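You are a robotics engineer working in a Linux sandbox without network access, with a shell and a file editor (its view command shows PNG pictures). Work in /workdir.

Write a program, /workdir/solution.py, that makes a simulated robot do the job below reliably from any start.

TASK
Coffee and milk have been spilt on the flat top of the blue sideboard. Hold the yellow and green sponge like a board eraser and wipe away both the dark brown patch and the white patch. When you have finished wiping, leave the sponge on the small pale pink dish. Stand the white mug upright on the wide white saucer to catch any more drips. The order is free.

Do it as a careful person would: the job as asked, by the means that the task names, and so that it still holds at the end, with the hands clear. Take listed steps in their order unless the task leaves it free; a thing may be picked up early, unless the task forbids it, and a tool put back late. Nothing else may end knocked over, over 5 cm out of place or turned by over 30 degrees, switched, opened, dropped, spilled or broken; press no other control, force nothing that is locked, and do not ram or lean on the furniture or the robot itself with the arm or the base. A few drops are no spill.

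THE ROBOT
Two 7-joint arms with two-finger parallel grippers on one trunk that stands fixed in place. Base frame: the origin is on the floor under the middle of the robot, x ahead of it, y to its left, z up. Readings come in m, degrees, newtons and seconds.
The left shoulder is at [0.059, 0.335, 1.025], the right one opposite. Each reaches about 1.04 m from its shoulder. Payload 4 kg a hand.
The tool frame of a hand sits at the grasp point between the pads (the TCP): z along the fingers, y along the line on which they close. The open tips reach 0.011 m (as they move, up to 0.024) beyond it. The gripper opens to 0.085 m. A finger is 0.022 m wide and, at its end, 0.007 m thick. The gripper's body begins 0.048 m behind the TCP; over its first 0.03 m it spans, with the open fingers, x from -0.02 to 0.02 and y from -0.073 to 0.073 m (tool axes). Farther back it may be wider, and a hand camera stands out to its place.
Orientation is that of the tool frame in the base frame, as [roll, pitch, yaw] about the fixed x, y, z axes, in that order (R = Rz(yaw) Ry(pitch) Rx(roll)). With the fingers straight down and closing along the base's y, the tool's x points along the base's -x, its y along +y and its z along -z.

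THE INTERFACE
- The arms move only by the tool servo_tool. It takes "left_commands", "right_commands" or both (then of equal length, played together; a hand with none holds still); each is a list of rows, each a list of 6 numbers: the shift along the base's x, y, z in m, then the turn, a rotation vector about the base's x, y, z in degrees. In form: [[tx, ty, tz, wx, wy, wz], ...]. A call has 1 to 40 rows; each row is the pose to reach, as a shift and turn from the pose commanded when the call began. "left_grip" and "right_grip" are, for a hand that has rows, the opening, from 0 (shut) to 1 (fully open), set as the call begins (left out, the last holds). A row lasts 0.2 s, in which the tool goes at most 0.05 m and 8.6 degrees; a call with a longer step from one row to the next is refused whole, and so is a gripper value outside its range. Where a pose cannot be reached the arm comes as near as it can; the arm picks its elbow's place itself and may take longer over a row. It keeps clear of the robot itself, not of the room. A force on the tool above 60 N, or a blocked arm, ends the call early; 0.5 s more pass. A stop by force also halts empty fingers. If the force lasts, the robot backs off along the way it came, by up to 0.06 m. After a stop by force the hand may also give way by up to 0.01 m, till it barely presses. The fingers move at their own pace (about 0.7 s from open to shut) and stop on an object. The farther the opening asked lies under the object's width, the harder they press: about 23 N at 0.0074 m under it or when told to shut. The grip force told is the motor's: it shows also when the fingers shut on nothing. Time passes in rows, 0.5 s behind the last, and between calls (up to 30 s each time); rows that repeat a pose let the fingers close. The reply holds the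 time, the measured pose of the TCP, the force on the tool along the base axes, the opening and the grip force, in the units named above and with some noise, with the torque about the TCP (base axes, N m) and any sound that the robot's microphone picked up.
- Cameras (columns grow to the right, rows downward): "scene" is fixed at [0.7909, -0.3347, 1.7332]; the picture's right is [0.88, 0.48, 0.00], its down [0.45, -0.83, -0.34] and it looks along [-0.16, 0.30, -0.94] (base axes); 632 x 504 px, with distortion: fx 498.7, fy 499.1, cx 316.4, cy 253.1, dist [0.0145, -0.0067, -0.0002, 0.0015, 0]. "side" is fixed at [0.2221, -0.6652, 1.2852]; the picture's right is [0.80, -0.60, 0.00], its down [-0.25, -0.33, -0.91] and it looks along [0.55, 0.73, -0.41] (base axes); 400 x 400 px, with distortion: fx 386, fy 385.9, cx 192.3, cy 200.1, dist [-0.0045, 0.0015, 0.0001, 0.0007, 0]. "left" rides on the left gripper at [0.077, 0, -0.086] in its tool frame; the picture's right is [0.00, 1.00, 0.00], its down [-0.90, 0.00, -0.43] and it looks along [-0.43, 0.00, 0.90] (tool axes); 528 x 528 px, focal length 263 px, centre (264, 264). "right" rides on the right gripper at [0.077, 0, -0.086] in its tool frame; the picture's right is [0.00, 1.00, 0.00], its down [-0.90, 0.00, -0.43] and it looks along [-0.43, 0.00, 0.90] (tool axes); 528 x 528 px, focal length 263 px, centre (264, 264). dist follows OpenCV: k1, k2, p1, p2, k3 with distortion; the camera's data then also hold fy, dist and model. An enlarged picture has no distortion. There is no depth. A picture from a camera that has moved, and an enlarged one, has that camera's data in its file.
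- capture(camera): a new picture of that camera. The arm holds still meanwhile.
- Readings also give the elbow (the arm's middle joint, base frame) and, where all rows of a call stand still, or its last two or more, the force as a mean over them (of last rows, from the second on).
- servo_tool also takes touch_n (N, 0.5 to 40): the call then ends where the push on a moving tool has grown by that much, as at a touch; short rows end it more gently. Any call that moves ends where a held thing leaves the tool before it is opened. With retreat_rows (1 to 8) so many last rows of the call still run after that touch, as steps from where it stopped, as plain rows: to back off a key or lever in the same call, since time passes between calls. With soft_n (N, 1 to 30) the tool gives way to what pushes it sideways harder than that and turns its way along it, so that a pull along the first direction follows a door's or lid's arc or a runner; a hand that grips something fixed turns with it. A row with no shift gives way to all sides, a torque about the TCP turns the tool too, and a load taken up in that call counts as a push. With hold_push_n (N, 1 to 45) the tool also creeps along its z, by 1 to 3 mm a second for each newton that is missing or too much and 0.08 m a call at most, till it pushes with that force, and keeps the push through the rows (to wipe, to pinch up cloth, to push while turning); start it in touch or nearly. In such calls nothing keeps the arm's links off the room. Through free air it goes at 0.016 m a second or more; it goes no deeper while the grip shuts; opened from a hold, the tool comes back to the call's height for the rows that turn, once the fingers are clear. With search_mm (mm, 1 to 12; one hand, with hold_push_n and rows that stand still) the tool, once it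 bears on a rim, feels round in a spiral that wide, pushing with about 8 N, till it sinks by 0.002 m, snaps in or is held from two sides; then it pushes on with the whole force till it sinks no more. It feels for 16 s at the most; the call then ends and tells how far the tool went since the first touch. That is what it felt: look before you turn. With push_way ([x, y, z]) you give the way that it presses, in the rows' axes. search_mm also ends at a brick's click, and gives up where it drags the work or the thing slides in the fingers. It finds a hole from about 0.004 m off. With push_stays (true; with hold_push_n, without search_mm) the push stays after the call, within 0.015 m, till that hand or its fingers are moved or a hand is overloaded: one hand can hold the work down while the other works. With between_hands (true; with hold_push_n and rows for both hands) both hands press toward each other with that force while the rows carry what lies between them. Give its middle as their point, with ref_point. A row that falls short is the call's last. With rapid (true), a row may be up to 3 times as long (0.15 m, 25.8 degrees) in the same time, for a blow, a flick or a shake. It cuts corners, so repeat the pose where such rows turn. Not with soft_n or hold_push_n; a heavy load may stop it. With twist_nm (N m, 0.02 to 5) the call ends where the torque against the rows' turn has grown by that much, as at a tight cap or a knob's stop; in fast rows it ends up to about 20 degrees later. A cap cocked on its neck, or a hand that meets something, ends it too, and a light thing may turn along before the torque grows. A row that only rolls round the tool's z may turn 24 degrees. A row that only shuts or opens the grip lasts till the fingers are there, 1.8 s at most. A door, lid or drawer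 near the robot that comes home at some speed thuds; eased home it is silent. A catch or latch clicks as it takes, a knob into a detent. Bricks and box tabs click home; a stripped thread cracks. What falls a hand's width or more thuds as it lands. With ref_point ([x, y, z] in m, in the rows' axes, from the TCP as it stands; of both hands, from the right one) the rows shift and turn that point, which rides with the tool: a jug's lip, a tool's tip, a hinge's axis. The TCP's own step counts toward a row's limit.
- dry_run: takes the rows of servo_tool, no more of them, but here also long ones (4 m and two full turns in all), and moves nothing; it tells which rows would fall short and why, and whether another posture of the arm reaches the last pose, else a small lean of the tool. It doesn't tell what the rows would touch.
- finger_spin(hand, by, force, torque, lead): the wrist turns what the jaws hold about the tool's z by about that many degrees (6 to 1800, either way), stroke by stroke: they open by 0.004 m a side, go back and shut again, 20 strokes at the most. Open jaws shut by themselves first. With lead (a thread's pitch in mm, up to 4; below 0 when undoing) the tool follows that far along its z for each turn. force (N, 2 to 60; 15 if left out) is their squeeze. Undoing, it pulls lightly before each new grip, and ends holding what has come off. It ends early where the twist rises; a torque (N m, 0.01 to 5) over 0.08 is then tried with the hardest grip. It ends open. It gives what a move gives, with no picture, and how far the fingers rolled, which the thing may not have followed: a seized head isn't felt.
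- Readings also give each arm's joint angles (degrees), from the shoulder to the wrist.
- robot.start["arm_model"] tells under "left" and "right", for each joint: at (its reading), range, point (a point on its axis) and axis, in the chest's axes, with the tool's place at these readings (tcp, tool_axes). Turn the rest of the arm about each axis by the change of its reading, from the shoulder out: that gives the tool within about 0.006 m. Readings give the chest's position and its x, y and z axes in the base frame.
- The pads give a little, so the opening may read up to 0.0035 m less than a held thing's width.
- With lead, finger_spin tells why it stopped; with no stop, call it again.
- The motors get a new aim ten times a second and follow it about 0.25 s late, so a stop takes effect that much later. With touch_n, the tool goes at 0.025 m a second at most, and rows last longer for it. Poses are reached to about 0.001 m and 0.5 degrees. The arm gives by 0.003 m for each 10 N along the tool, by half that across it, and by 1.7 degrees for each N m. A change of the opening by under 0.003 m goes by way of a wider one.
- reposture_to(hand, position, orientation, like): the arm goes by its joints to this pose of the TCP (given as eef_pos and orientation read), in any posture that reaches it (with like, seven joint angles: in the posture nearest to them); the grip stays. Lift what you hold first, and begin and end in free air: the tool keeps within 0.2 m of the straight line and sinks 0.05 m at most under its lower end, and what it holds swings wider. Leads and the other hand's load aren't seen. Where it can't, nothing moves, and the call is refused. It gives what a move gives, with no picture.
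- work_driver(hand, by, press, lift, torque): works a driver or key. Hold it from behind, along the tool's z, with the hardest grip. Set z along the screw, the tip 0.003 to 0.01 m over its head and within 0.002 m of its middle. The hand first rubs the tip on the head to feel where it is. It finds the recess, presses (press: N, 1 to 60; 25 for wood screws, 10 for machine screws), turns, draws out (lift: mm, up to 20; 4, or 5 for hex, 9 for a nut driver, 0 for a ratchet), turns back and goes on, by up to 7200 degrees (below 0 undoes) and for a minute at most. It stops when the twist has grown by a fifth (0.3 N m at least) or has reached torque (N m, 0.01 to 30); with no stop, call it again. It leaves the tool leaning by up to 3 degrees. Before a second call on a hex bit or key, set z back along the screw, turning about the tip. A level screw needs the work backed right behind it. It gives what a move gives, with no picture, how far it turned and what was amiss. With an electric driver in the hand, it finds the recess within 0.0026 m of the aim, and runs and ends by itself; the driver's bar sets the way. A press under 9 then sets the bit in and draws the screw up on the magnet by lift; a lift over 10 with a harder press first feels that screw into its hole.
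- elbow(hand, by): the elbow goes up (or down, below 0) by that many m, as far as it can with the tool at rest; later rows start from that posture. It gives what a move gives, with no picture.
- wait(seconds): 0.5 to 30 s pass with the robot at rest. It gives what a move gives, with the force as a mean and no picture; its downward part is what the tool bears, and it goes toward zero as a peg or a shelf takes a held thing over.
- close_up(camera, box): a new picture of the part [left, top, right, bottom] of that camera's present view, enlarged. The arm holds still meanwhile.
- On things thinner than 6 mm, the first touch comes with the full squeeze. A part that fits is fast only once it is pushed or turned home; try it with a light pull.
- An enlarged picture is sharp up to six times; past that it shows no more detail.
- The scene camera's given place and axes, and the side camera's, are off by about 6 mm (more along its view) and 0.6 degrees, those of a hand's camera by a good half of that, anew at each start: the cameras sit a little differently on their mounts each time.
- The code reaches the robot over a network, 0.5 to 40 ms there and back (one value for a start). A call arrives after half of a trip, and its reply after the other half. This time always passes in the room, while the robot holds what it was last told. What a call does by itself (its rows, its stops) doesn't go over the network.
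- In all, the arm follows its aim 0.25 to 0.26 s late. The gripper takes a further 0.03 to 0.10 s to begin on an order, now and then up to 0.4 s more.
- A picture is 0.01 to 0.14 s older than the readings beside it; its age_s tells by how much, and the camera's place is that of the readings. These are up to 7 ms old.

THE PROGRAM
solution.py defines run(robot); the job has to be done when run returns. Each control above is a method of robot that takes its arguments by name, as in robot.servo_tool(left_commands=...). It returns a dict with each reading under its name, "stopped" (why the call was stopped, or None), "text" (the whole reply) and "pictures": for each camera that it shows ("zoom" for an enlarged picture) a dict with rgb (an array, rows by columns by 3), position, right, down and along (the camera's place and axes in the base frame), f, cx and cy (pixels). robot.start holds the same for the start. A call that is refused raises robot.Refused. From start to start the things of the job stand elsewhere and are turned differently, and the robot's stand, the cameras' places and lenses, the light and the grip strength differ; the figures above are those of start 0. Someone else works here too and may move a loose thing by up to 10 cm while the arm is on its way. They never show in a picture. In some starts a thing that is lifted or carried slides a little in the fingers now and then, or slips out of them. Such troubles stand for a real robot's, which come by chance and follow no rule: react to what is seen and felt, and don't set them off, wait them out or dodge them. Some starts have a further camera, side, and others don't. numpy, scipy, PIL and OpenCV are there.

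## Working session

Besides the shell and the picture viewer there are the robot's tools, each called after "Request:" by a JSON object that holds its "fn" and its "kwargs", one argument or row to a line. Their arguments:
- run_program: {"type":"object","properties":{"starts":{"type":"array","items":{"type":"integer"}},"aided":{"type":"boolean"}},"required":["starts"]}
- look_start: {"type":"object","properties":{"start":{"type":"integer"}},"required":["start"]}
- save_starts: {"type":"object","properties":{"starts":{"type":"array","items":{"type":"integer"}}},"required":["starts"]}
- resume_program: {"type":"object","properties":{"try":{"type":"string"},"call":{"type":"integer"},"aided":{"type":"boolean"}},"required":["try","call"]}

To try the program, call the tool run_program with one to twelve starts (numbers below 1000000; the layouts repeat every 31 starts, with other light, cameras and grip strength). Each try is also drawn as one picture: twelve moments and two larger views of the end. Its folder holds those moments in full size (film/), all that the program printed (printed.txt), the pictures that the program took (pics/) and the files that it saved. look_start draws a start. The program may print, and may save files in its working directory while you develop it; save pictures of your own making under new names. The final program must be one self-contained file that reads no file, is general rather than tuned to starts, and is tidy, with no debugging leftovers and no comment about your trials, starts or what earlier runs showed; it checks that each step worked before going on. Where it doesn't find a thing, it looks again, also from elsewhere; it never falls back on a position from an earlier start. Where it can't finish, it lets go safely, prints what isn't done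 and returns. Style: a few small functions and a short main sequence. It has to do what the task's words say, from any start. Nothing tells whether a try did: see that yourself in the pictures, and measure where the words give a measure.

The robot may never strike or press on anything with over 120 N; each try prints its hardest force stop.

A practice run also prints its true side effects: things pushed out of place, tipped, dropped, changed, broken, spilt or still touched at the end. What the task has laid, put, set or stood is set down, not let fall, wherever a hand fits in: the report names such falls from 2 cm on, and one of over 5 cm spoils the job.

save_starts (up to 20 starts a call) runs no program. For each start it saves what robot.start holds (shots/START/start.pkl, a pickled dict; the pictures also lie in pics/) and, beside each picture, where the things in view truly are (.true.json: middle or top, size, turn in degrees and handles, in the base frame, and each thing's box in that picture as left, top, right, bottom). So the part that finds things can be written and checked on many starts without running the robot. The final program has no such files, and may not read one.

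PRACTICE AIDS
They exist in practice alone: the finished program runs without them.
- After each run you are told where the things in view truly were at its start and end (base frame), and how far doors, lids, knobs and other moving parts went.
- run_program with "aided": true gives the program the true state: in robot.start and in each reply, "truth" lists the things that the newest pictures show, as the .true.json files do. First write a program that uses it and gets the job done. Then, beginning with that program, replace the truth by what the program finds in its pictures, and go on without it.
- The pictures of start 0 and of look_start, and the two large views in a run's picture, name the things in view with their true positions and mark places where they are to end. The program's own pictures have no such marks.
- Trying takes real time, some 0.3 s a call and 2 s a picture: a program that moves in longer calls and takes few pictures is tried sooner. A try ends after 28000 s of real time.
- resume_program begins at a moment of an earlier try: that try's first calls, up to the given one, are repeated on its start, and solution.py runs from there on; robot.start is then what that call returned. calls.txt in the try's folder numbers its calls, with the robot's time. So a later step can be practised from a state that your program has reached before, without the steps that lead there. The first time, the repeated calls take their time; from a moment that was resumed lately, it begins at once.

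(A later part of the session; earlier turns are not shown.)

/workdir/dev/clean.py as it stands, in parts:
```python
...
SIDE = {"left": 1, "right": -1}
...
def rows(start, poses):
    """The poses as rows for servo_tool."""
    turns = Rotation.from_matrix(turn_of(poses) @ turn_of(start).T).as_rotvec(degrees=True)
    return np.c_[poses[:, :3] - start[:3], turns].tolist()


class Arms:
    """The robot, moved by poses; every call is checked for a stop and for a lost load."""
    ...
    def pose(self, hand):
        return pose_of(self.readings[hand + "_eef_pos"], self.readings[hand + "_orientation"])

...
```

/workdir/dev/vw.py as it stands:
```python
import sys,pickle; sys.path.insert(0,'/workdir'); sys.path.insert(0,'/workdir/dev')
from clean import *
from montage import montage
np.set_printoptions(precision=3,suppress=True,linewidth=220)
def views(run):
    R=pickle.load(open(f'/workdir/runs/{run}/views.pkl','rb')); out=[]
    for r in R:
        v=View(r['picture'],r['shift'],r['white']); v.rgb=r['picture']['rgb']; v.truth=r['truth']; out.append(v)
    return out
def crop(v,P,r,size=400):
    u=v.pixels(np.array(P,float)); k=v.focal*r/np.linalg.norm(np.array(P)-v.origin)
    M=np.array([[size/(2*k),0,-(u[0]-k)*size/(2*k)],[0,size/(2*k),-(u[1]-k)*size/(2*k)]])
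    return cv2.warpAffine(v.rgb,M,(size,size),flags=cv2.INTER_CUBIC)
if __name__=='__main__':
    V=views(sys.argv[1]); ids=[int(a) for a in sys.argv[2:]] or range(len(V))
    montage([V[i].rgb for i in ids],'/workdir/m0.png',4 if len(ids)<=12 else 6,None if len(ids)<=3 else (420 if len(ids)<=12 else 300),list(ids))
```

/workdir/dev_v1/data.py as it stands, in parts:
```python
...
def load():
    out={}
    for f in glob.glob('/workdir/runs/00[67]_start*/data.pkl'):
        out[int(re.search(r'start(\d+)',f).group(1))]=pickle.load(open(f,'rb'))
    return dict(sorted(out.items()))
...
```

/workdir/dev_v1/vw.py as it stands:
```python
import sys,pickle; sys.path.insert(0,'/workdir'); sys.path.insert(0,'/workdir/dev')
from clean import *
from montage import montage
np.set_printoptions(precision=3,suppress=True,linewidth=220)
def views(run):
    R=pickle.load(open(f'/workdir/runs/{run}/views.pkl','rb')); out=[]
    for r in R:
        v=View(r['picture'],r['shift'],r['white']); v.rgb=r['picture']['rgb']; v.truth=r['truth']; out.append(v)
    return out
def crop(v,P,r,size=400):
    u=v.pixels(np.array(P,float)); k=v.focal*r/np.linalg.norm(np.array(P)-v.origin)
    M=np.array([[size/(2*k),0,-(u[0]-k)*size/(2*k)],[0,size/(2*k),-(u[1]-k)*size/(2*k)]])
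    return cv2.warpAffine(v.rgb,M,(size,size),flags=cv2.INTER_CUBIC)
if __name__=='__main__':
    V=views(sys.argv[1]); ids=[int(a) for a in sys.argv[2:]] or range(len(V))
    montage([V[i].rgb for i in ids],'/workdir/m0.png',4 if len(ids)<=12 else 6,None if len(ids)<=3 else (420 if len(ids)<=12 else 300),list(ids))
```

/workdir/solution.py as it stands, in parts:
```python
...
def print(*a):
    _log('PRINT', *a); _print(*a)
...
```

```bash
cd /workdir && python3 dev/summ.py 021 | cut -c1-330; grep -n -B26 -A14 -m1 "PRINT Setback" runs/021_start220/log.txt | cut -c1-420; grep -B3 "PRINT Setback" runs/021_start220/log.txt | cut -c1-200
```

```text
021_start218 mug 4(t0) sp 3 td 6 6 6 30 lift 0.906 0.862 0.862 0.877 grasp left,0.896,0.156,0.876,0,40,-30. right,0.652,-0.166,0.832,0,20,33.39 dryfail 0   
021_start220 mug 4(t0) sp 2 td 13 7 6 3 8 6 6 8 6 30 lift 0.910 0.906 0.862 0.862 0.862 0.862 0.862 0.862 0.862 0.877 grasp left,0.812,0.082,0.88,0,50,-10. right,0.856,-0.064,0.882,0,35,25. right,0.661,-0.222,0.832,0,20,-14.463 right,0.681,-0.015,0.832,0,20,24.711 right,0.682,-0.015,0.832,0,20,25.989 right,0.685,-0.019,0.832,0,2
021_start221 mug 3(t0) sp 2 td 28 6 9 9 33 lift 0.906 0.906 0.862 0.862 0.877 grasp left,0.904,0.137,0.876,0,40,-5. left,0.909,0.137,0.876,0,40,0. right,0.567,-0.046,0.832,0,20,93.787 dryfail 0   ['the mug does not hang free in the fingers']
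021_start224 mug 3(t0) sp 4 td 9 6 6 30 lift 0.906 0.862 0.862 0.877 grasp left,0.831,0.171,0.876,0,40,-10. right,0.689,-0.25,0.832,0,40,-66.144 dryfail 0   
021_start227 mug 4(t0) sp 3 td 6 7 7 31 lift 0.906 0.862 0.862 0.877 grasp left,0.87,0.15,0.876,0,40,-45. right,0.615,-0.249,0.832,0,20,-8.624 dryfail 0   
021_start230 mug 1(t0) sp 3 td 8 7 6 31 lift 0.910 0.910 0.862 0.862 0.877 grasp left,0.915,0.152,0.88,0,55,-30. left,0.906,0.139,0.88,0,55,-35. right,0.719,-0.361,0.832,0,40,-36.849 dryfail 0   ['the mug is not in the fingers']
021_start231 mug 5(t0) sp 2 td 5 4 3 27 lift 0.906 0.877 0.862 0.877 grasp right,0.835,0.096,0.876,0,40,35. right,0.653,-0.476,0.832,-0,15,-98.365 dryfail 0   
021_start233 mug 4(t0) sp 6 td 6 8 7 30 lift 0.906 0.862 0.862 0.877 grasp left,0.864,0.177,0.876,0,40,-15. right,0.572,-0.166,0.832,0,20,15.128 dryfail 0   
021_start248 mug 3(t0) sp 5 td 5 8 8 32 lift 0.914 0.862 0.862 0.877 grasp right,0.846,0.115,0.884,0,65,60. right,0.684,-0.176,0.832,0,30,96.343 dryfail 0   
021_start256 mug 3(t0) sp 4 td 7 10 10 34 lift 0.910 0.862 0.862 0.877 grasp left,0.883,0.22,0.88,0,45,25. right,0.672,-0.24,0.832,0,30,-15.749 dryfail 0   
021_start257 mug 4(t0) sp 3 td 6 8 8 32 lift 0.918 0.862 0.862 0.877 grasp left,0.908,0.384,0.888,0,40,-15. right,0.588,-0.316,0.832,0,30,83.116 dryfail 0   
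021_start267 mug 3(t0) sp 2 td 8 8 8 32 lift 0.906 0.862 0.862 0.877 grasp left,0.909,0.337,0.884,0,40,-15. left,0.866,0.291,0.876,0,35,-40. right,0.597,-0.187,0.832,0,20,-72.535 dryfail 0   ['the mug is no longer where it was']
179-< plan_grasp 1.2s ('right', array([  0.   ,   0.   ,   0.032,   0.   ,  20.   , -13.725]), array([  0.66 ,  -0.223,   0.832,   0.   ,  20.   , -13.725]))
180-  #77 t 98.0 l 5  [0.5704, 0.147, 1.1713] [-179.7, -27.6, -15.2] F [-0.5, -0.2, 0.0] T [0.02, 0.02, 0.02] w 0.0851 0.1  
181-  #78 t 100.2 r 8  [0.6224, -0.2139, 0.9492] [180.0, -20.1, -14.0] F [0.3, 0.1, -0.5] T [0.01, 0.0, -0.01] w 0.0851 0.0  
182-  #79 capture {'camera': 'right'}
183-    view 12 onge[0.662,-0.221,0.816] dish[0.82,-0.238,0.814,36.0,0]  mug[0.878,-0.08,0.855,-34.0,0] ucer[0.865,-0.066,0.81,173.0,0]  box[0.729,0.351,0.836,-72.0,0]
184-       sponge [  0.661  -0.222   0.804 -14.463  -0.     -0.   ] 0.95
185-    locate sponge True [  0.661  -0.222   0.8   -14.463  -0.     -0.   ]
186-> plan_grasp
187-  #80 dry every row is in reach
188-< plan_grasp 0.7s ('right', array([  0.   ,   0.   ,   0.032,   0.   ,  20.   , -14.463]), array([  0.661,  -0.222,   0.832,   0.   ,  20.   , -14.463]))
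189-  #81 t 102.6 r 5  [0.6402, -0.2166, 0.8879] [-180.0, -20.1, -14.4] F [0.2, 0.4, 0.7] T [0.01, 0.0, 0.02] w 0.0851 0.0  
190-  #82 capture {'camera': 'right'}
191-    view 13 onge[0.662,-0.221,0.816] dish[0.82,-0.238,0.814,36.0,0]  mug[0.878,-0.08,0.855,-34.0,0] ucer[0.865,-0.066,0.81,173.0,0]  box[0.729,0.351,0.836,-72.0,0]
192-       sponge [  0.662  -0.221   0.804 -14.729  -0.     -0.   ] 0.94
193-    locate sponge True [  0.662  -0.221   0.8   -14.729  -0.     -0.   ]
194-  #83 t 106.0 r 9 {'touch_n': 4} [0.6617, -0.221, 0.8309] [-179.9, -20.1, -14.4] F [-0.2, 0.3, 0.6] T [0.02, 0.02, 0.0] w 0.0851 0.0  
195-  #84 t 108.2 r 6 {'right_grip': 0.4823529411764706} [0.6614, -0.2207, 0.8332] [-180.0, -20.1, -14.3] F [-0.4, 0.0, 3.9] T [0.01, -0.01, 0.01] w 0.0429 8.1  
196-< take 2.0s 
197-> scrub
198-> plan_strokes
199-< plan_strokes 0.4s [[ 0.683  0.014  0.832  0.    20.    30.   ] [ 0.634  0.099  0.832  0.    20.    30.   ] [ 0.692  0.019  0.832  0.    20.    30.   ] [ 0.643  0.104  0.832  0.    20.    30.   ] [ 0.701  0.024  0.832  0.    20.    30.   ] [ 0.652  0.109  0.832  0.    20.    30.   ]]
200-> plan_carry
201-< plan_carry 0.3s [[  0.662  -0.221   0.862   0.     20.    -14.463] [  0.672  -0.104   0.862   0.     20.      7.769] [  0.683   0.014   0.862   0.     20.     30.   ]]
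202-  #85 t 111.0 l 8  [0.5711, 0.3729, 1.1713] [-179.8, -27.6, -15.2] F [-0.4, -0.6, -0.3] T [0.02, -0.01, 0.0] w 0.0851 0.0  
203-  #86 t 114.9 r 20  [0.6808, -0.0156, 0.8609] [-180.0, -20.4, 24.3] F [-0.2, 0.1, 0.3] T [0.0, 0.01, 0.0] w 0.0426 6.1  
204-  #87 t 115.6 r 4  [0.6808, -0.0149, 0.8607] [-180.0, -20.4, 24.3] F [0.2, 0.0, -0.2] T [-0.03, 0.02, -0.06] w 0.0426 6.0  
205:PRINT Setback: the right hand fell short of its aim
206-> let_go
207-> touch_down
208-  #88 t 117.5 r 7 {'touch_n': 2} [0.6806, -0.0147, 0.8376] [-180.0, -20.4, 24.3] F [-0.7, -0.1, 0.3] T [-0.01, 0.01, -0.02] w 0.0426 6.4 stopped in row 4 (right hand): the force on the tool changed by as much as was asked; the commanded pose now lies on the row's line, as far along as the tool got 
209-< touch_down 0.0s 0.005599999999999938
210-  #89 t 119.6 r 6 {'right_grip': 1.0} [0.6806, -0.0147, 0.8376] [180.0, -20.4, 24.8] F [-1.1, 0.3, 0.9] T [-0.02, -0.03, -0.02] w 0.0852 0.0  
211-  #90 t 122.3 r 11  [0.6456, -0.0303, 0.9517] [180.0, -20.4, 24.8] F [0.0, 0.1, 0.0] T [0.02, 0.03, -0.01] w 0.0852 0.2  
212-< let_go 0.0s 
213-> survey
214-  #91 t 124.9 r 10  [0.5875, -0.2189, 1.1691] [-179.9, -27.8, 0.3] F [0.4, 0.4, 0.5] T [0.01, 0.01, -0.03] w 0.0852 0.0  
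215-  #92 t 126.7 l 6  [0.5895, 0.2192, 1.1689] [-179.5, -27.8, -0.3] F [0.1, -0.6, 0.3] T [0.0, 0.01, 0.02] w 0.0851 0.1  
216-  #93 capture {'camera': 'left'}
217-    view 14 onge[0.681,-0.014,0.816] dish[0.82,-0.238,0.814,36.0,0]  mug[0.878,-0.08,0.855,-34.0,0] ucer[0.865,-0.066,0.81,173.0,0]  box[0.729,0.351,0.836,-72.0,0]
218-  #94 capture {'camera': 'right'}
219-    view 15 onge[0.681,-0.014,0.816] dish[0.82,-0.238,0.814,36.0,0]  mug[0.878,-0.08,0.855,-34.0,0] ucer[0.865,-0.066,0.81,173.0,0]  box[0.729,0.351,0.836,-72.0,0]
  #85 t 111.0 l 8  [0.5711, 0.3729, 1.1713] [-179.8, -27.6, -15.2] F [-0.4, -0.6, -0.3] T [0.02, -0.01, 0.0] w 0.0851 0.0  
  #86 t 114.9 r 20  [0.6808, -0.0156, 0.8609] [-180.0, -20.4, 24.3] F [-0.2, 0.1, 0.3] T [0.0, 0.01, 0.0] w 0.0426 6.1  
  #87 t 115.6 r 4  [0.6808, -0.0149, 0.8607] [-180.0, -20.4, 24.3] F [0.2, 0.0, -0.2] T [-0.03, 0.02, -0.06] w 0.0426 6.0  
PRINT Setback: the right hand fell short of its aim
--
  #107 t 148.8 l 3  [0.5697, 0.3736, 1.1694] [-179.8, -27.9, -15.3] F [0.1, -0.2, 0.8] T [0.01, 0.02, -0.01] w 0.0851 0.0  
  #108 t 150.0 r 6  [0.6808, -0.0143, 0.8587] [-179.8, -20.3, 24.9] F [0.4, -0.2, -0.1] T [-0.02, 0.03, 0.0] w 0.042 6.8  
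  #109 t 150.7 r 4  [0.6809, -0.0137, 0.8589] [-179.8, -20.3, 25.4] F [0.0, 0.5, 0.5] T [0.02, 0.0, 0.03] w 0.042 6.5  
PRINT Setback: the right hand fell short of its aim
--
  #127 t 180.5 l 4  [0.5705, 0.3728, 1.1697] [-180.0, -28.0, -15.1] F [0.2, 0.6, 0.2] T [0.0, 0.0, 0.0] w 0.0851 0.0  
  #128 t 181.4 r 6  [0.6849, -0.0164, 0.8557] [180.0, -20.1, 25.5] F [-0.5, -0.1, -0.2] T [0.0, 0.03, 0.01] w 0.0419 5.5  
  #129 t 182.1 r 4  [0.685, -0.0164, 0.8555] [-179.9, -20.1, 25.5] F [-0.3, -0.9, -0.1] T [-0.01, -0.01, 0.0] w 0.0419 5.6  
PRINT Setback: the right hand fell short of its aim
--
  #147 t 209.4 l 4  [0.5681, 0.3735, 1.1703] [-179.9, -28.1, -15.0] F [0.2, -0.8, 0.7] T [0.0, 0.03, 0.03] w 0.0851 0.0  
  #148 t 210.5 r 6  [0.6858, -0.0163, 0.862] [-179.9, -20.0, 26.2] F [0.0, 0.7, 0.5] T [0.02, -0.02, -0.02] w 0.0422 6.0  
  #149 t 211.2 r 4  [0.6859, -0.0164, 0.862] [-179.9, -20.0, 26.2] F [0.0, 0.4, -0.4] T [0.02, 0.0, -0.02] w 0.0422 5.5  
PRINT Setback: the right hand fell short of its aim
--
  #167 t 240.9 l 4  [0.5695, 0.3745, 1.1728] [179.8, -28.3, -14.9] F [0.4, 0.1, 0.5] T [-0.02, -0.01, 0.0] w 0.0851 0.1  
  #168 t 242.0 r 6  [0.6853, -0.0147, 0.861] [180.0, -20.0, 26.6] F [0.1, 0.5, -0.2] T [0.0, 0.0, -0.02] w 0.0423 5.9  
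  #169 t 242.8 r 4  [0.6852, -0.0146, 0.8609] [-179.9, -20.0, 26.6] F [-0.2, -0.7, 0.1] T [-0.01, 0.03, 0.0] w 0.0423 5.5  
PRINT Setback: the right hand fell short of its aim
--
  #189 t 274.2 l 4  [0.5694, 0.3725, 1.1678] [-179.7, -28.2, -15.1] F [0.3, 0.2, 0.1] T [0.0, -0.01, 0.01] w 0.0851 0.0  
  #190 t 275.1 r 6  [0.6843, -0.0164, 0.8558] [180.0, -20.1, 24.8] F [0.5, -0.2, 1.3] T [-0.02, -0.03, 0.01] w 0.0426 5.3  
  #191 t 275.8 r 4  [0.6845, -0.0166, 0.8562] [180.0, -20.1, 24.8] F [-0.2, 0.2, 0.2] T [0.02, 0.02, 0.01] w 0.0419 5.0  
PRINT Setback: the right hand fell short of its aim
--
  #209 t 304.3 l 4  [0.5697, 0.3739, 1.1701] [-180.0, -27.8, -14.9] F [0.0, 0.4, 0.3] T [-0.02, 0.04, -0.01] w 0.0851 0.1  
  #210 t 305.4 r 6  [0.6831, -0.0166, 0.8617] [179.9, -20.0, 24.8] F [0.2, 0.1, 0.0] T [-0.01, -0.02, -0.01] w 0.0425 6.1  
  #211 t 306.2 r 4  [0.6831, -0.0159, 0.8617] [179.9, -20.1, 25.3] F [0.2, 0.6, -0.5] T [-0.01, 0.02, -0.03] w 0.0425 5.6  
PRINT Setback: the right hand fell short of its aim
```

View /workdir/runs/021_start220/film.png

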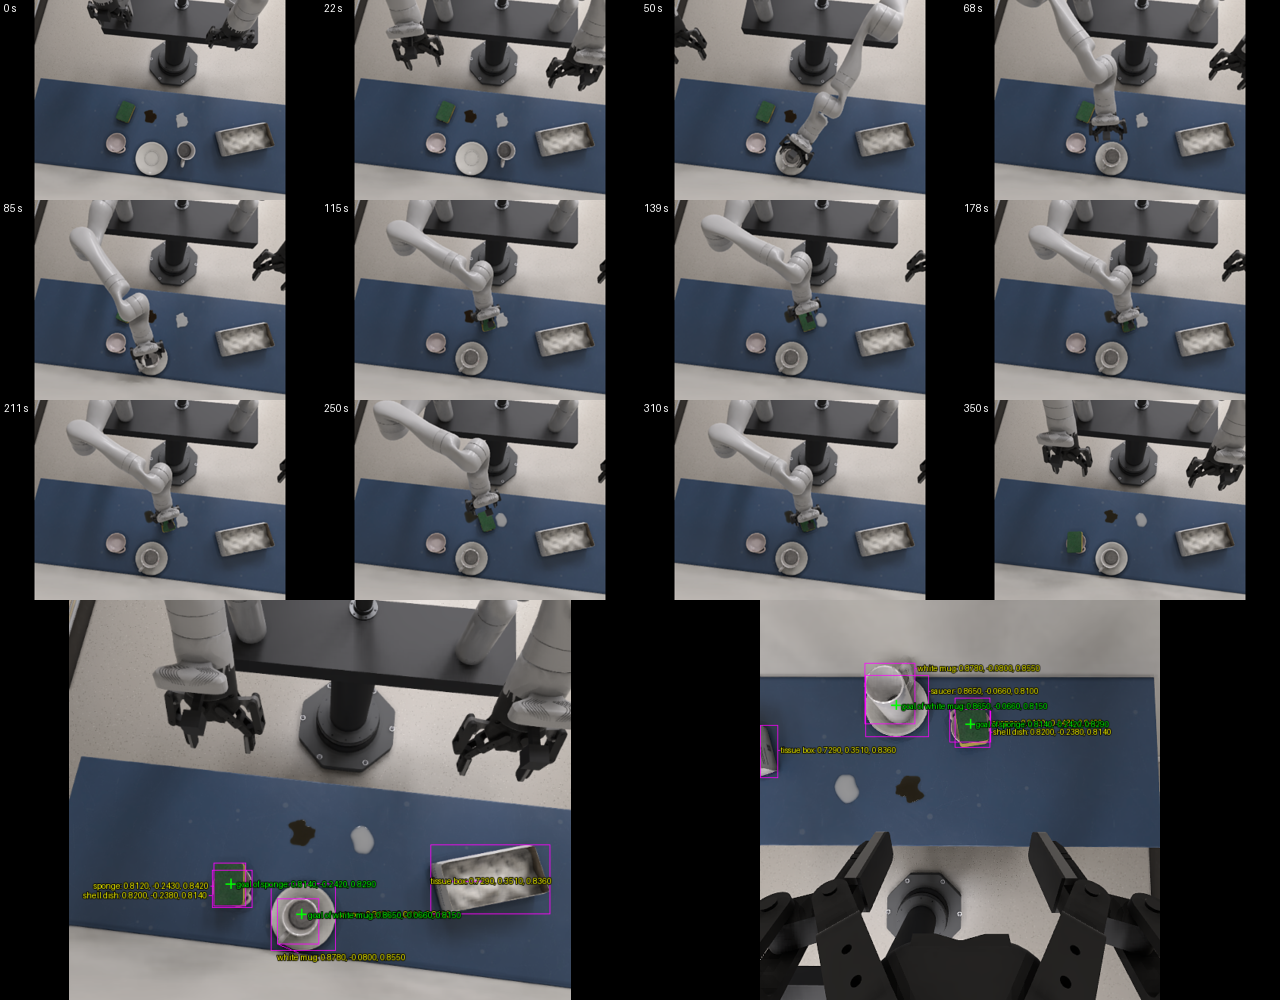

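```bash
cd /workdir && cat dev/clean.py > solution.py && cat >> solution.py <<'EOF'

def run(robot):
    arms = Arms(robot); r = robot.start
    print([k for k in r if k != 'truth'])
    for h in SIDE: print(h, r[h + '_joint angles'], r[h + '_elbow'], arms.pose(h).round(3))
    if 'arm_model' in r: print(r['arm_model']['right'])
    print(r['text'][:900])
    goal = np.array([[0.683, 0.014, 0.862, 0, 20, 30], [0.634, 0.099, 0.84, 0, 20, 30]])
    print(robot.dry_run(right_commands=rows(arms.aim['right'], goal))['text'])
    rep = robot.servo_tool(right_commands=rows(arms.aim['right'], np.tile(goal[0], (3, 1))))
    print(rep['text'][:1200])
EOF
python3 - <<'EOF'
import pickle,glob
p=sorted(glob.glob('/workdir/shots/*/start.pkl'))[0]; s=pickle.load(open(p,'rb')); print(p); print(s['arm_model']['right']); print(s['arm_model']['left']['range'])
EOF
```

```text
/workdir/shots/0/start.pkl
{'at': [-20.34, 19.04, -59.8, 82.5, 16.38, 87.65, 141.27], 'range': [[-175.0, 175.0], [-126.0, 126.0], [-175.0, 175.0], [2.0, 145.0], [-175.0, 175.0], [-117.0, 117.0], [-175.0, 175.0]], 'point': [[0.06, -0.33, -0.1284], [0.0581, -0.335, 0.0], [0.1203, -0.3649, 0.1989], [0.1808, -0.3839, 0.3995], [0.3396, -0.2489, 0.3931], [0.4221, -0.1826, 0.389], [0.4222, -0.1822, 0.2215]], 'axis': [[0.0, 0.0, 1.0], [0.3477, 0.9376, 0.0], [-0.3058, 0.1134, -0.9453], [-0.5911, 0.7557, 0.2819], [-0.7799, -0.6247, 0.0394], [-0.6252, 0.7805, 0.0001], [-0.0013, -0.0011, 1.0]], 'slides': [False, False, False, False, False, False, False], 'tcp': [0.4224, -0.1821, 0.0795], 'tool_axes': [[-1.0, 0.0005, -0.0013], [0.0005, 1.0, 0.0011], [0.0013, 0.0011, -1.0]]}
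[[-175.0, 175.0], [-126.0, 126.0], [-175.0, 175.0], [2.0, 145.0], [-175.0, 175.0], [-117.0, 117.0], [-175.0, 175.0]]
```

Request:
{"fn": "resume_program", "kwargs": {
  "try": "runs/021_start220",
  "call": 86,
  "aided": true
}}

```text
start 220: the program ran to its end; ended at 115 s after 2 calls; force stops 0; side effects: sponge is still touched; picture: runs/022_start220/film.png
truly, at the start (base frame, m): sponge middle [0.662, -0.221, 0.816]; shell dish middle [0.82, -0.238, 0.814], turned 36.0 degrees; white mug middle [0.831, 0.079, 0.849], turned -7.0 degrees; saucer middle [0.865, -0.066, 0.81], turned 173.0 degrees
truly, at the end (base frame, m): sponge middle [0.684, -0.011, 0.839]; shell dish middle [0.82, -0.238, 0.814], turned 36.0 degrees; white mug middle [0.877, -0.079, 0.855], turned -32.0 degrees; saucer middle [0.865, -0.066, 0.81], turned 173.0 degrees; top wrapping sideboard drawer middle [0.674, 0.0, 0.63], slid to 0.0 (shut 0.0, open 0.308); tissue box middle [0.729, 0.351, 0.836], turned -72.0 degrees
truly, parts that move: top wrapping sideboard drawer slides from 0 (shut) to 308 (open) mm: 0 at the start, 0 to 0 on the way, 0 at the end
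0.1815], [0.1864, -0.4949, 0.366], [0.3158, -0.3341, 0.3954], [0.3837, -0.2539, 0.4088], [0.3838, -0.2537, 0.2414]], 'axis': [[0.0, 0.0, 1.0], [-0.8218, -0.5697, 0.0], [-0.2882, 0.4158, -0.8626], [-0.7047, 0.5178, 0.485], [-0.6423, -0.756, -0.1262], [-0.762, 0.6475, -0.0006], [-0.0011, -0.0004, 1.0]], 'slides': [False, False, False, False, False, False, False], 'tcp': [0.3839, -0.2536, 0.0993], 'tool_axes': [[-1.0, 0.0012, -0.0011], [0.0012, 1.0, 0.0004], [0.0011, 0.0004, -1.0]]}
clock: 114.0
left_eef_pos: [0.5703, 0.3733, 1.1718]
left_orientation: [-179.8, -27.6, -15.1]
left_contact_force: [0.2, -0.7, -0.2]
left_ft_torque: [-0.02, 0.0, 0.0]
left_gripper_width: 0.0852
left_grip_force: 0.0
left_joint angles: [9.3, 9.0, 26.4, 80.7, -19.1, 67.9, 34.6]
left_elbow: [0.1288, 0.3224, 1.441]
right_eef_pos: [0.68, -0.0124, 0.8613]
right_orientation: [-179.6, -19.8, 26.1]
right_contact_force: [0.4, 0.6, 0.1]
right_ft_torque: [0.01, -0.03, 0.05]
right_gripper_width: 0.0419
right_grip_force: 5.1
right_joint angles: [175.4, -76.4, 91.4, 71.7, 89.4, 77.7, -42.1]
right_elbow: [0.4681, -0.3504, 1.131]
right hand out of reach, approached as far as the arm can: row 17 (row 17: joint 1 at its end (1 is at the shoulder); short by 0.013 m and 2.0 degrees)
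right joints allow a turn about the tool's z of: [130.0, -210.0]
chest position: [0.0, 0.0001, 1.0248]
chest axes: [[1.0, 0.0, 0.0
right hand would fall short: row 1, 2 (row 1: joint 1 at its end (1 is at the shoulder); short by 0.027 m and 4.0 degrees; another posture of the arm reaches the last pose)
clock: 114.9
left_eef_pos: [0.5703, 0.3732, 1.1718]
left_orientation: [-179.8, -27.6, -15.1]
left_contact_force: [-0.2, 0.4, 0.9]
left_ft_torque: [-0.05, 0.04, 0.06]
left_gripper_width: 0.0852
left_grip_force: 0.1
left_joint angles: [9.3, 9.0, 26.4, 80.7, -19.1, 67.9, 34.6]
left_elbow: [0.1288, 0.3224, 1.441]
right_eef_pos: [0.6806, -0.0127, 0.8617]
right_orientation: [-179.6, -19.9, 26.1]
right_contact_force: [0.5, -0.2, 0.1]
right_ft_torque: [-0.03, 0.01, -0.01]
right_gripper_width: 0.0419
right_grip_force: 5.3
right_joint angles: [175.4, -76.3, 91.5, 71.6, 89.4, 77.7, -42.1]
right_elbow: [0.4693, -0.3514, 1.1313]
right hand out of reach, approached as far as the arm can: row 1 (row 1: joint 1 at its end (1 is at the shoulder); short by 0.026 m and 4.0 degrees)
right joints allow a turn about the tool's z of: [130.0, -210.0]
chest position: [0.0, 0.0001, 1.0248]
chest axes: [[1.0, 0.0, 0.0], [0.0, 1.0, 0.0], [0.0, 0.0, 1.0]]
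```

Request:
{"fn": "save_starts", "kwargs": {
  "starts": [220,310,311,312,313,314,315,316,317,318,319,320,321,322,323,324,325,326,327,328]
}}

```text
shots/220: start.pkl, pics/000_scene.true.json, pics/000_right.true.json, pics/000_left.true.json, pics/000_side.true.json
shots/310: start.pkl, pics/000_scene.true.json, pics/000_right.true.json, pics/000_left.true.json, pics/000_side.true.json
shots/311: start.pkl, pics/000_scene.true.json, pics/000_right.true.json, pics/000_left.true.json, pics/000_side.true.json
shots/312: start.pkl, pics/000_scene.true.json, pics/000_right.true.json, pics/000_left.true.json, pics/000_side.true.json
shots/313: start.pkl, pics/000_scene.true.json, pics/000_right.true.json, pics/000_left.true.json, pics/000_side.true.json
shots/314: start.pkl, pics/000_scene.true.json, pics/000_right.true.json, pics/000_left.true.json, pics/000_side.true.json
shots/315: start.pkl, pics/000_scene.true.json, pics/000_right.true.json, pics/000_left.true.json, pics/000_side.true.json
shots/316: start.pkl, pics/000_scene.true.json, pics/000_right.true.json, pics/000_left.true.json, pics/000_side.true.json
shots/317: start.pkl, pics/000_scene.true.json, pics/000_right.true.json, pics/000_left.true.json, pics/000_side.true.json
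shots/318: start.pkl, pics/000_scene.true.json, pics/000_right.true.json, pics/000_left.true.json, pics/000_side.true.json
shots/319: start.pkl, pics/000_scene.true.json, pics/000_right.true.json, pics/000_left.true.json, pics/000_side.true.json
shots/320: start.pkl, pics/000_scene.true.json, pics/000_right.true.json, pics/000_left.true.json, pics/000_side.true.json
shots/321: start.pkl, pics/000_scene.true.json, pics/000_right.true.json, pics/000_left.true.json, pics/000_side.true.json
shots/322: start.pkl, pics/000_scene.true.json, pics/000_right.true.json, pics/000_left.true.json, pics/000_side.true.json
shots/323: start.pkl, pics/000_scene.true.json, pics/000_right.true.json, pics/000_left.true.json, pics/000_side.true.json
shots/324: start.pkl, pics/000_scene.true.json, pics/000_right.true.json, pics/000_left.true.json, pics/000_side.true.json
shots/325: start.pkl, pics/000_scene.true.json, pics/000_right.true.json, pics/000_left.true.json, pics/000_side.true.json
shots/326: start.pkl, pics/000_scene.true.json, pics/000_right.true.json, pics/000_left.true.json, pics/000_side.true.json
shots/327: start.pkl, pics/000_scene.true.json, pics/000_right.true.json, pics/000_left.true.json, pics/000_side.true.json
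shots/328: start.pkl, pics/000_scene.true.json, pics/000_right.true.json, pics/000_left.true.json, pics/000_side.true.json
```

Request:
{"fn": "save_starts", "kwargs": {
  "starts": [341,342,343,344,345,346,347,348,349,350,351,352,353,354,355,356,357,358,359,360]
}}

```text
shots/341: start.pkl, pics/000_scene.true.json, pics/000_right.true.json, pics/000_left.true.json, pics/000_side.true.json
shots/342: start.pkl, pics/000_scene.true.json, pics/000_right.true.json, pics/000_left.true.json, pics/000_side.true.json
shots/343: start.pkl, pics/000_scene.true.json, pics/000_right.true.json, pics/000_left.true.json, pics/000_side.true.json
shots/344: start.pkl, pics/000_scene.true.json, pics/000_right.true.json, pics/000_left.true.json, pics/000_side.true.json
shots/345: start.pkl, pics/000_scene.true.json, pics/000_right.true.json, pics/000_left.true.json, pics/000_side.true.json
shots/346: start.pkl, pics/000_scene.true.json, pics/000_right.true.json, pics/000_left.true.json, pics/000_side.true.json
shots/347: start.pkl, pics/000_scene.true.json, pics/000_right.true.json, pics/000_left.true.json, pics/000_side.true.json
shots/348: start.pkl, pics/000_scene.true.json, pics/000_right.true.json, pics/000_left.true.json, pics/000_side.true.json
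shots/349: start.pkl, pics/000_scene.true.json, pics/000_right.true.json, pics/000_left.true.json, pics/000_side.true.json
shots/350: start.pkl, pics/000_scene.true.json, pics/000_right.true.json, pics/000_left.true.json, pics/000_side.true.json
shots/351: start.pkl, pics/000_scene.true.json, pics/000_right.true.json, pics/000_left.true.json, pics/000_side.true.json
shots/352: start.pkl, pics/000_scene.true.json, pics/000_right.true.json, pics/000_left.true.json, pics/000_side.true.json
shots/353: start.pkl, pics/000_scene.true.json, pics/000_right.true.json, pics/000_left.true.json, pics/000_side.true.json
shots/354: start.pkl, pics/000_scene.true.json, pics/000_right.true.json, pics/000_left.true.json, pics/000_side.true.json
shots/355: start.pkl, pics/000_scene.true.json, pics/000_right.true.json, pics/000_left.true.json, pics/000_side.true.json
shots/356: start.pkl, pics/000_scene.true.json, pics/000_right.true.json, pics/000_left.true.json, pics/000_side.true.json
shots/357: start.pkl, pics/000_scene.true.json, pics/000_right.true.json, pics/000_left.true.json, pics/000_side.true.json
shots/358: start.pkl, pics/000_scene.true.json, pics/000_right.true.json, pics/000_left.true.json, pics/000_side.true.json
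shots/359: start.pkl, pics/000_scene.true.json, pics/000_right.true.json, pics/000_left.true.json, pics/000_side.true.json
shots/360: start.pkl, pics/000_scene.true.json, pics/000_right.true.json, pics/000_left.true.json, pics/000_side.true.json
```

```bash
cd /workdir && cat > dev/t_post.py <<'EOF'
import pickle,glob,numpy as np
np.set_printoptions(precision=0,suppress=True,linewidth=200)
for p in sorted(glob.glob('/workdir/shots/*/start.pkl'),key=lambda p:int(p.split('/')[-2])):
    s=pickle.load(open(p,'rb'))
    print('%4s'%p.split('/')[-2],*['%s %s %s'%(h[0],' '.join('%5.0f'%a for a in s[h+'_joint angles']),' '.join('%5.2f'%a for a in s[h+'_eef_pos'])) for h in('left','right')],sep=' | ')
EOF
python3 dev/t_post.py; grep -l reposture runs/*/solution.py dev/*.py 2>/dev/null | head -3
```

```text
   0 | l   -10    22   -50    86    17    80   138  0.43  0.15  1.05 | r   -20    19   -60    82    16    88   141  0.42 -0.18  1.10
   1 | l    14    21   -25    75     9    86   142  0.45  0.10  1.09 | r   -41    33   -81    85    33    89   141  0.46 -0.28  1.07
   2 | l     7    14   -23    75     6    92   150  0.43  0.16  1.13 | r   -27    18   -64    88    16    84   143  0.41 -0.20  1.09
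   3 | l    16    22   -23    77     8    83   142  0.45  0.10  1.07 | r   -36    20   -74    89    19    85   141  0.41 -0.22  1.09
   4 | l    -9    24   -34    83    14    77   154  0.50  0.22  1.03 | r   -31    22   -72    87    20    86   138  0.41 -0.20  1.09
   5 | l   -40    27   -88    88    27    91   133  0.40  0.22  1.10 | r   -28    31   -68    80    28    87   142  0.49 -0.24  1.07
   6 | l    14    21   -24    78     8    83   142  0.45  0.10  1.07 | r   -53     5    -2    88     0    87  -129  0.28 -0.60  1.12
   7 | l    -2    12   -29    82     6    88   153  0.42  0.19  1.12 | r   -46    23     0    81    -0    76  -134  0.39 -0.67  1.02
   8 | l     9    19   -26    82     8    81   144  0.44  0.13  1.06 | r   -51     6    -3    96     0    78  -132  0.29 -0.59  1.07
   9 | l    -7    10   -31    84     5    87   156  0.41  0.21  1.12 | r   -13    16   -49    81    12    88   146  0.42 -0.18  1.11
  10 | l     3    22   -37    84    13    78   139  0.44  0.12  1.04 | r   -40    36   -81    90    36    85   137  0.47 -0.28  1.03
  11 | l    -8    16   -43    79    11    89   146  0.43  0.17  1.12 | r   -20    19   -59    82    16    88   142  0.42 -0.18  1.11
  12 | l    -5    22   -27    84    10    77   158  0.49  0.23  1.04 | r   -39    35   -84    82    34    93   139  0.47 -0.28  1.09
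  13 | l    12    20   -26    76     9    86   143  0.45  0.11  1.09 | r   -30    17   -66    83    15    90   145  0.41 -0.21  1.12
  14 | l    13    19   -25    73     8    89   144  0.44  0.12  1.11 | r   -46    32   -82    88    32    88   143  0.45 -0.30  1.07
  15 | l    13    22   -24    84     9    76   142  0.45  0.11  1.03 | r   -46    32   -83    87    32    89   143  0.45 -0.30  1.07
  16 | l   -26    35   -70    82    33    85   137  0.49  0.23  1.04 | r   -26    31   -66    78    28    88   142  0.49 -0.23  1.07
  17 | l     0    20   -39    80    12    84   142  0.44  0.14  1.08 | r   -55    24    -3    81     1    76  -129  0.35 -0.70  1.02
  18 | l    -7    25   -35    79    14    81   152  0.50  0.20  1.05 | r   -43    34   -84    85    33    91   141  0.46 -0.29  1.08
  19 | l    -6    22   -30    79    11    82   156  0.50  0.22  1.06 | r    -1    20   -41    80    13    84   141  0.44 -0.14  1.08
 220 | l     8    14   -22    77     5    90   150  0.43  0.16  1.12 | r   125   -30    74    91    29    97   130  0.38 -0.25  1.12
 310 | l     8    15   -23    80     6    86   149  0.43  0.15  1.10 | r   -41    32   -76    91    32    82   142  0.46 -0.29  1.03
 311 | l   -12    30   -48    80    22    80   145  0.51  0.20  1.03 | r   -36    23   -81    82    23    94   137  0.41 -0.21  1.13
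 312 | l   -31    21   -73    84    20    90   140  0.41  0.20  1.11 | r   -12    16   -46    80    11    89   146  0.42 -0.18  1.12
 313 | l     6    15   -26    75     6    91   149  0.43  0.16  1.13 | r   -44    32   -82    87    32    88   142  0.46 -0.29  1.07
 314 | l    -0    18   -36    86    11    78   144  0.43  0.15  1.05 | r    -4    15   -37    78     9    90   147  0.43 -0.17  1.12
 315 | l    -8    18   -46    82    13    86   143  0.43  0.16  1.09 | r   -30    34   -71    85    32    84   139  0.49 -0.24  1.04
 316 | l     9    20   -29    78     9    85   143  0.44  0.12  1.08 | r   -30    30   -67    81    27    86   144  0.48 -0.25  1.07
 317 | l     9    18   -26    79     8    85   146  0.44  0.13  1.09 | r   -35    34   -76    84    33    87   140  0.48 -0.26  1.06
 318 | l     3    20   -36    79    12    85   142  0.44  0.13  1.09 | r   -42    32   -78    90    32    84   143  0.46 -0.29  1.05
 319 | l   -34    26   -83    86    26    91   132  0.41  0.20  1.10 | r   -28    30   -64    84    27    82   143  0.49 -0.24  1.04
 320 | l     7    22   -32    85    12    77   140  0.44  0.12  1.04 | r   -40    33   -76    92    32    81   141  0.46 -0.28  1.02
 321 | l    -3    20   -21    82     7    80   161  0.49  0.24  1.06 | r   -29    22   -72    84    20    89   138  0.42 -0.20  1.11
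 322 | l     5    19   -30    85    10    79   144  0.44  0.13  1.05 | r    -0    16   -34    77     9    90   147  0.43 -0.16  1.12
 323 | l     7    17   -27    78     8    87   147  0.44  0.14  1.11 | r   -32    16   -67    82    15    91   146  0.41 -0.21  1.13
 324 | l    12    21   -26    78     9    83   142  0.45  0.11  1.07 | r   -32    33   -65    83    30    82   146  0.50 -0.28  1.03
 325 | l    14    22   -25    78     9    83   142  0.45  0.10  1.07 | r   -46    33   -80    93    33    82   142  0.45 -0.30  1.03
 326 | l     9    20   -29    80     9    83   143  0.44  0.12  1.08 | r   -23    27   -55    85    22    79   148  0.49 -0.24  1.03
 327 | l     0    22   -40    85    14    78   139  0.44  0.13  1.04 | r   -55     6    -3    99     0    76  -127  0.27 -0.60  1.06
 328 | l   -20    22   -62    86    19    84   138  0.43  0.17  1.08 | r   -37    32   -74    88    31    83   141  0.47 -0.27  1.04
 341 | l     4    16   -30    81     8    85   147  0.43  0.15  1.09 | r   -23    32   -63    80    28    85   141  0.50 -0.22  1.05
 342 | l    -4    17   -39    85    11    82   145  0.43  0.16  1.08 | r   -38    19   -75    88    18    87   142  0.40 -0.22  1.10
 343 | l    -7    18   -24    82     7    82   163  0.48  0.25  1.07 | r   -30    30   -67    81    27    87   144  0.48 -0.25  1.07
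 344 | l     2    20   -38    75    12    89   142  0.44  0.13  1.11 | r   -32    30   -70    81    28    88   144  0.48 -0.26  1.07
 345 | l   -16    26   -46    80    18    82   150  0.50  0.22  1.06 | r    -7    19   -44    86    13    81   142  0.43 -0.16  1.07
 346 | l    -3    15   -36    81     9    87   148  0.43  0.17  1.11 | r   -27    30   -63    85    27    82   143  0.49 -0.24  1.04
 347 | l     7    18   -29    74     9    90   145  0.44  0.13  1.12 | r   -18    15   -52    80    12    91   148  0.42 -0.19  1.13
 348 | l    -3    21   -24    82     8    78   159  0.49  0.23  1.05 | r   -42    18   -78    88    17    89   145  0.40 -0.23  1.11
 349 | l   -15    32   -54    80    26    81   141  0.51  0.20  1.03 | r   -14    18   -52    84    15    84   142  0.43 -0.17  1.09
 350 | l     4    15   -29    76     7    90   149  0.43  0.16  1.13 | r   -11    18   -48    85    13    83   144  0.43 -0.17  1.08
 351 | l    -2    19   -41    81    13    84   142  0.44  0.14  1.08 | r   -35    22   -79    83    22    93   138  0.41 -0.21  1.13
 352 | l   -17    26   -48    81    19    81   149  0.49  0.22  1.05 | r   -19    30   -54    82    24    80   144  0.50 -0.22  1.03
 353 | l     7    19   -31    79    10    85   143  0.44  0.13  1.09 | r   -10    30   -46    79    21    80   144  0.51 -0.19  1.03
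 354 | l     7    17   -25    88     7    77   148  0.43  0.15  1.05 | r    29    30    55    81   -25    81  -154  0.54 -0.36  1.03
 355 | l    36    13    -5    76     1    91   139  0.37  0.07  1.13 | r   122   -30    72    93    29    96   131  0.38 -0.26  1.12
 356 | l     4    33   -36    71    19    81   142  0.53  0.12  1.02 | r   -13    16   -46    86    11    83   146  0.42 -0.18  1.08
 357 | l    13    20   -26    70     9    92   143  0.45  0.11  1.13 | r   -36    30   -75    80    29    91   144  0.47 -0.27  1.09
 358 | l     4    18   -31    84     9    80   145  0.44  0.14  1.06 | r   -35     6    19    99    -2    76  -126  0.28 -0.60  1.06
 359 | l     5    17   -27    86     8    80   147  0.43  0.15  1.06 | r   -53     5    -3    94     0    80  -131  0.29 -0.59  1.08
 360 | l     8    15   -22    80     6    86   150  0.43  0.16  1.10 | r   -24    32   -64    79    28    86   141  0.50 -0.22  1.06
```

```bash
cd /workdir && cat dev/clean.py > solution.py && cat >> solution.py <<'EOF'

def run(robot):
    arms = Arms(robot)
    for hand in ('right', 'left'):
        t = arms.readings['clock']
        try:
            arms.readings = r = robot.reposture_to(hand=hand, position=[0.59, 0.22 * SIDE[hand], 1.168], orientation=[180, -28, 0], like=[0, 15, 0, 85, 0, 55, 0])
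            print(hand, np.round(robot.start[hand + '_joint angles']), '->', np.round(r[hand + '_joint angles']), arms.pose(hand).round(3), r['stopped'], round(r['clock'] - t, 1), 's')
        except robot.Refused as e:
            print(hand, 'refused', e)
EOF
```

```text
(no output)
```

Request:
{"fn": "run_program", "kwargs": {
  "starts": [220,355,354,358,17,319,356,325],
  "aided": true
}}

```text
start 220: the program ran to its end; ended at 17 s after 2 calls; force stops 0; side effects: sponge was laid on the spill, not wiped over it; picture: runs/025_start220/film.png
truly, at the start (base frame, m): sponge middle [0.662, -0.221, 0.816]; shell dish middle [0.82, -0.238, 0.814], turned 36.0 degrees; white mug middle [0.831, 0.079, 0.849], turned -7.0 degrees; saucer middle [0.865, -0.066, 0.81], turned 173.0 degrees
truly, at the end (base frame, m): sponge middle [0.662, -0.221, 0.816]; shell dish middle [0.82, -0.238, 0.814], turned 36.0 degrees; white mug middle [0.831, 0.079, 0.849], turned -7.0 degrees; saucer middle [0.865, -0.066, 0.81], turned 173.0 degrees; tissue box middle [0.729, 0.351, 0.836], turned -72.0 degrees
right [125. -30.  74.  91.  29.  97. 130.] -> [ 16.  12.   0.  77.   8.  64. -18.] [ 0.59  -0.22   1.168  0.    27.9    0.1  ] None 8.2 s
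left [  8.  14. -22.  77.   5.  90. 150.] -> [ 18.  12.   3.  77.   8.  64. -17.] [ 0.59   0.219  1.168  0.2   27.9   -0.1  ] None 9.1 s

start 355: the program ran to its end; ended at 17 s after 2 calls; force stops 0; side effects: sponge was laid on the spill, not wiped over it; picture: runs/025_start355/film.png
truly, at the start (base frame, m): sponge middle [0.653, -0.474, 0.816]; shell dish middle [0.657, -0.27, 0.814], turned -30.0 degrees; white mug middle [0.818, 0.088, 0.849], turned -154.0 degrees; saucer middle [0.849, -0.114, 0.81], turned -77.0 degrees
truly, at the end (base frame, m): sponge middle [0.653, -0.474, 0.816]; shell dish middle [0.657, -0.27, 0.814], turned -30.0 degrees; white mug middle [0.818, 0.088, 0.849], turned -154.0 degrees; saucer middle [0.849, -0.114, 0.81], turned -77.0 degrees; tissue box middle [0.729, 0.351, 0.836], turned -72.0 degrees
right [122. -30.  72.  93.  29.  96. 131.] -> [ 17.  12.   1.  77.   8.  64. -17.] [ 0.59  -0.22   1.168 -0.1   27.9    0.1  ] None 8.2 s
left [ 36.  13.  -5.  76.   1.  91. 139.] -> [ 18.  12.   3.  78.   8.  64. -17.] [ 0.59   0.22   1.168  0.3   28.2   -0.1  ] None 8.6 s

start 354: the program ran to its end; ended at 17 s after 2 calls; force stops 0; side effects: sponge was laid on the spill, not wiped over it; picture: runs/025_start354/film.png
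truly, at the start (base frame, m): sponge middle [0.72, -0.362, 0.816]; shell dish middle [0.89, -0.302, 0.814], turned 28.0 degrees; white mug middle [0.929, 0.139, 0.849], turned -45.0 degrees; saucer middle [0.92, -0.034, 0.81], turned 3.0 degrees
truly, at the end (base frame, m): sponge middle [0.72, -0.362, 0.816]; shell dish middle [0.89, -0.302, 0.814], turned 28.0 degrees; white mug middle [0.929, 0.139, 0.849], turned -45.0 degrees; saucer middle [0.92, -0.034, 0.81], turned 3.0 degrees; tissue box middle [0.779, 0.401, 0.836], turned -72.0 degrees
right [  29.   30.   55.   81.  -25.   81. -154.] -> [ 16.  12.   0.  77.   8.  64. -17.] [ 0.59  -0.22   1.168  0.3   27.9   -0.1  ] None 7.6 s
left [  7.  17. -25.  88.   7.  77. 148.] -> [ 18.  12.   3.  78.   7.  64. -16.] [ 0.59   0.22   1.168  0.    28.1   -0.3  ] None 9.0 s

start 358: the program ran to its end; ended at 15 s after 2 calls; force stops 0; side effects: sponge was laid on the spill, not wiped over it; picture: runs/025_start358/film.png
truly, at the start (base frame, m): sponge middle [0.778, -0.454, 0.816]; shell dish middle [0.754, -0.256, 0.814], turned 28.0 degrees; white mug middle [0.911, 0.133, 0.849], turned 147.0 degrees; saucer middle [0.921, -0.117, 0.81], turned -96.0 degrees
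truly, at the end (base frame, m): sponge middle [0.778, -0.454, 0.816]; shell dish middle [0.754, -0.256, 0.814], turned 28.0 degrees; white mug middle [0.911, 0.133, 0.849], turned 147.0 degrees; saucer middle [0.921, -0.117, 0.81], turned -96.0 degrees; tissue box middle [0.779, 0.351, 0.836], turned -72.0 degrees
right [ -35.    6.   19.   99.   -2.   76. -126.] -> [ 14.  12.  -2.  77.   9.  64. -18.] [ 0.59  -0.22   1.168 -0.1   27.9    0.2  ] None 6.2 s
left [  4.  18. -31.  84.   9.  80. 145.] -> [ 17.  12.   2.  78.   7.  64. -17.] [ 0.59   0.22   1.168 -0.1   28.    -0.1  ] None 8.8 s

start 17: the program ran to its end; ended at 15 s after 2 calls; force stops 0; side effects: sponge was laid on the spill, not wiped over it; picture: runs/025_start17/film.png
truly, at the start (base frame, m): sponge middle [0.778, -0.454, 0.816]; shell dish middle [0.754, -0.256, 0.814], turned 28.0 degrees; white mug middle [0.911, 0.133, 0.849], turned 147.0 degrees; saucer middle [0.921, -0.117, 0.81], turned -96.0 degrees
truly, at the end (base frame, m): sponge middle [0.778, -0.454, 0.816]; shell dish middle [0.754, -0.256, 0.814], turned 28.0 degrees; white mug middle [0.911, 0.133, 0.849], turned 147.0 degrees; saucer middle [0.921, -0.117, 0.81], turned -96.0 degrees; tissue box middle [0.779, 0.351, 0.836], turned -72.0 degrees
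right [ -55.   24.   -3.   81.    1.   76. -129.] -> [ 14.  12.  -3.  77.   9.  64. -18.] [ 0.59  -0.22   1.168 -0.3   27.8    0.1  ] None 6.3 s
left [  0.  20. -39.  80.  12.  84. 142.] -> [ 15.  12.  -1.  77.   8.  64. -17.] [ 0.589  0.22   1.168 -0.1   27.8   -0.1  ] None 8.7 s

start 319: the program ran to its end; ended at 17 s after 2 calls; force stops 0; side effects: sponge was laid on the spill, not wiped over it; picture: runs/025_start319/film.png
truly, at the start (base frame, m): sponge middle [0.588, -0.314, 0.816]; shell dish middle [0.872, -0.34, 0.814], turned 19.0 degrees; white mug middle [0.904, 0.402, 0.849], turned 106.0 degrees; saucer middle [0.835, 0.142, 0.81], turned -126.0 degrees
truly, at the end (base frame, m): sponge middle [0.588, -0.314, 0.816]; shell dish middle [0.872, -0.34, 0.814], turned 19.0 degrees; white mug middle [0.904, 0.402, 0.849], turned 106.0 degrees; saucer middle [0.835, 0.142, 0.81], turned -126.0 degrees; tissue box middle [0.729, 0.451, 0.836], turned -72.0 degrees
right [-28.  30. -64.  84.  27.  82. 143.] -> [ 14.  12.  -3.  77.   9.  64. -18.] [ 0.59  -0.22   1.168  0.1   28.     0.   ] None 8.8 s
left [-34.  26. -83.  86.  26.  91. 132.] -> [ 15.  12.  -1.  78.   8.  64. -18.] [ 0.59   0.22   1.168  0.    28.2   -0.1  ] None 8.2 s

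start 356: the program ran to its end; ended at 18 s after 2 calls; force stops 0; side effects: sponge was laid on the spill, not wiped over it; picture: runs/025_start356/film.png
truly, at the start (base frame, m): sponge middle [0.575, -0.158, 0.816]; shell dish middle [0.745, -0.439, 0.814], turned -155.0 degrees; white mug middle [0.889, 0.216, 0.849], turned 76.0 degrees; saucer middle [0.838, -0.057, 0.81], turned -81.0 degrees; tissue box middle [0.729, 0.402, 0.836], turned -72.0 degrees; top wrapping sideboard drawer middle [0.674, 0.05, 0.63], slid to 0.0 (shut 0.0, open 0.308)
truly, at the end (base frame, m): sponge middle [0.575, -0.158, 0.816]; shell dish middle [0.745, -0.439, 0.814], turned -155.0 degrees; white mug middle [0.889, 0.216, 0.849], turned 76.0 degrees; saucer middle [0.838, -0.057, 0.81], turned -81.0 degrees; tissue box middle [0.729, 0.402, 0.836], turned -72.0 degrees
truly, parts that move: top wrapping sideboard drawer slides from 0 (shut) to 308 (open) mm: 0 at the start, 0 to 0 on the way, 0 at the end
right [-13.  16. -46.  86.  11.  83. 146.] -> [ 14.  12.  -3.  77.  10.  64. -19.] [ 0.59  -0.22   1.168 -0.2   28.     0.   ] None 9.0 s
left [  4.  33. -36.  71.  19.  81. 142.] -> [ 16.  12.   1.  77.   8.  64. -17.] [ 0.59   0.22   1.168  0.    27.9    0.1  ] None 8.7 s

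start 325: the program ran to its end; ended at 17 s after 2 calls; force stops 0; side effects: sponge was laid on the spill, not wiped over it; picture: runs/025_start325/film.png
truly, at the start (base frame, m): sponge middle [0.575, -0.158, 0.816]; shell dish middle [0.745, -0.439, 0.814], turned -155.0 degrees; white mug middle [0.889, 0.216, 0.849], turned 76.0 degrees; saucer middle [0.838, -0.057, 0.81], turned -82.0 degrees
truly, at the end (base frame, m): sponge middle [0.575, -0.158, 0.816]; shell dish middle [0.745, -0.439, 0.814], turned -155.0 degrees; white mug middle [0.889, 0.216, 0.849], turned 76.0 degrees; saucer middle [0.838, -0.057, 0.81], turned -82.0 degrees; tissue box middle [0.729, 0.401, 0.836], turned -72.0 degrees
right [-46.  33. -80.  93.  33.  82. 142.] -> [ 15.  12.  -1.  77.   8.  64. -18.] [ 0.59  -0.22   1.168 -0.1   27.9    0.   ] None 8.8 s
left [ 14.  22. -25.  78.   9.  83. 142.] -> [ 18.  12.   3.  77.   7.  64. -16.] [ 0.59   0.22   1.168  0.1   27.9   -0.2  ] None 8.7 s
```

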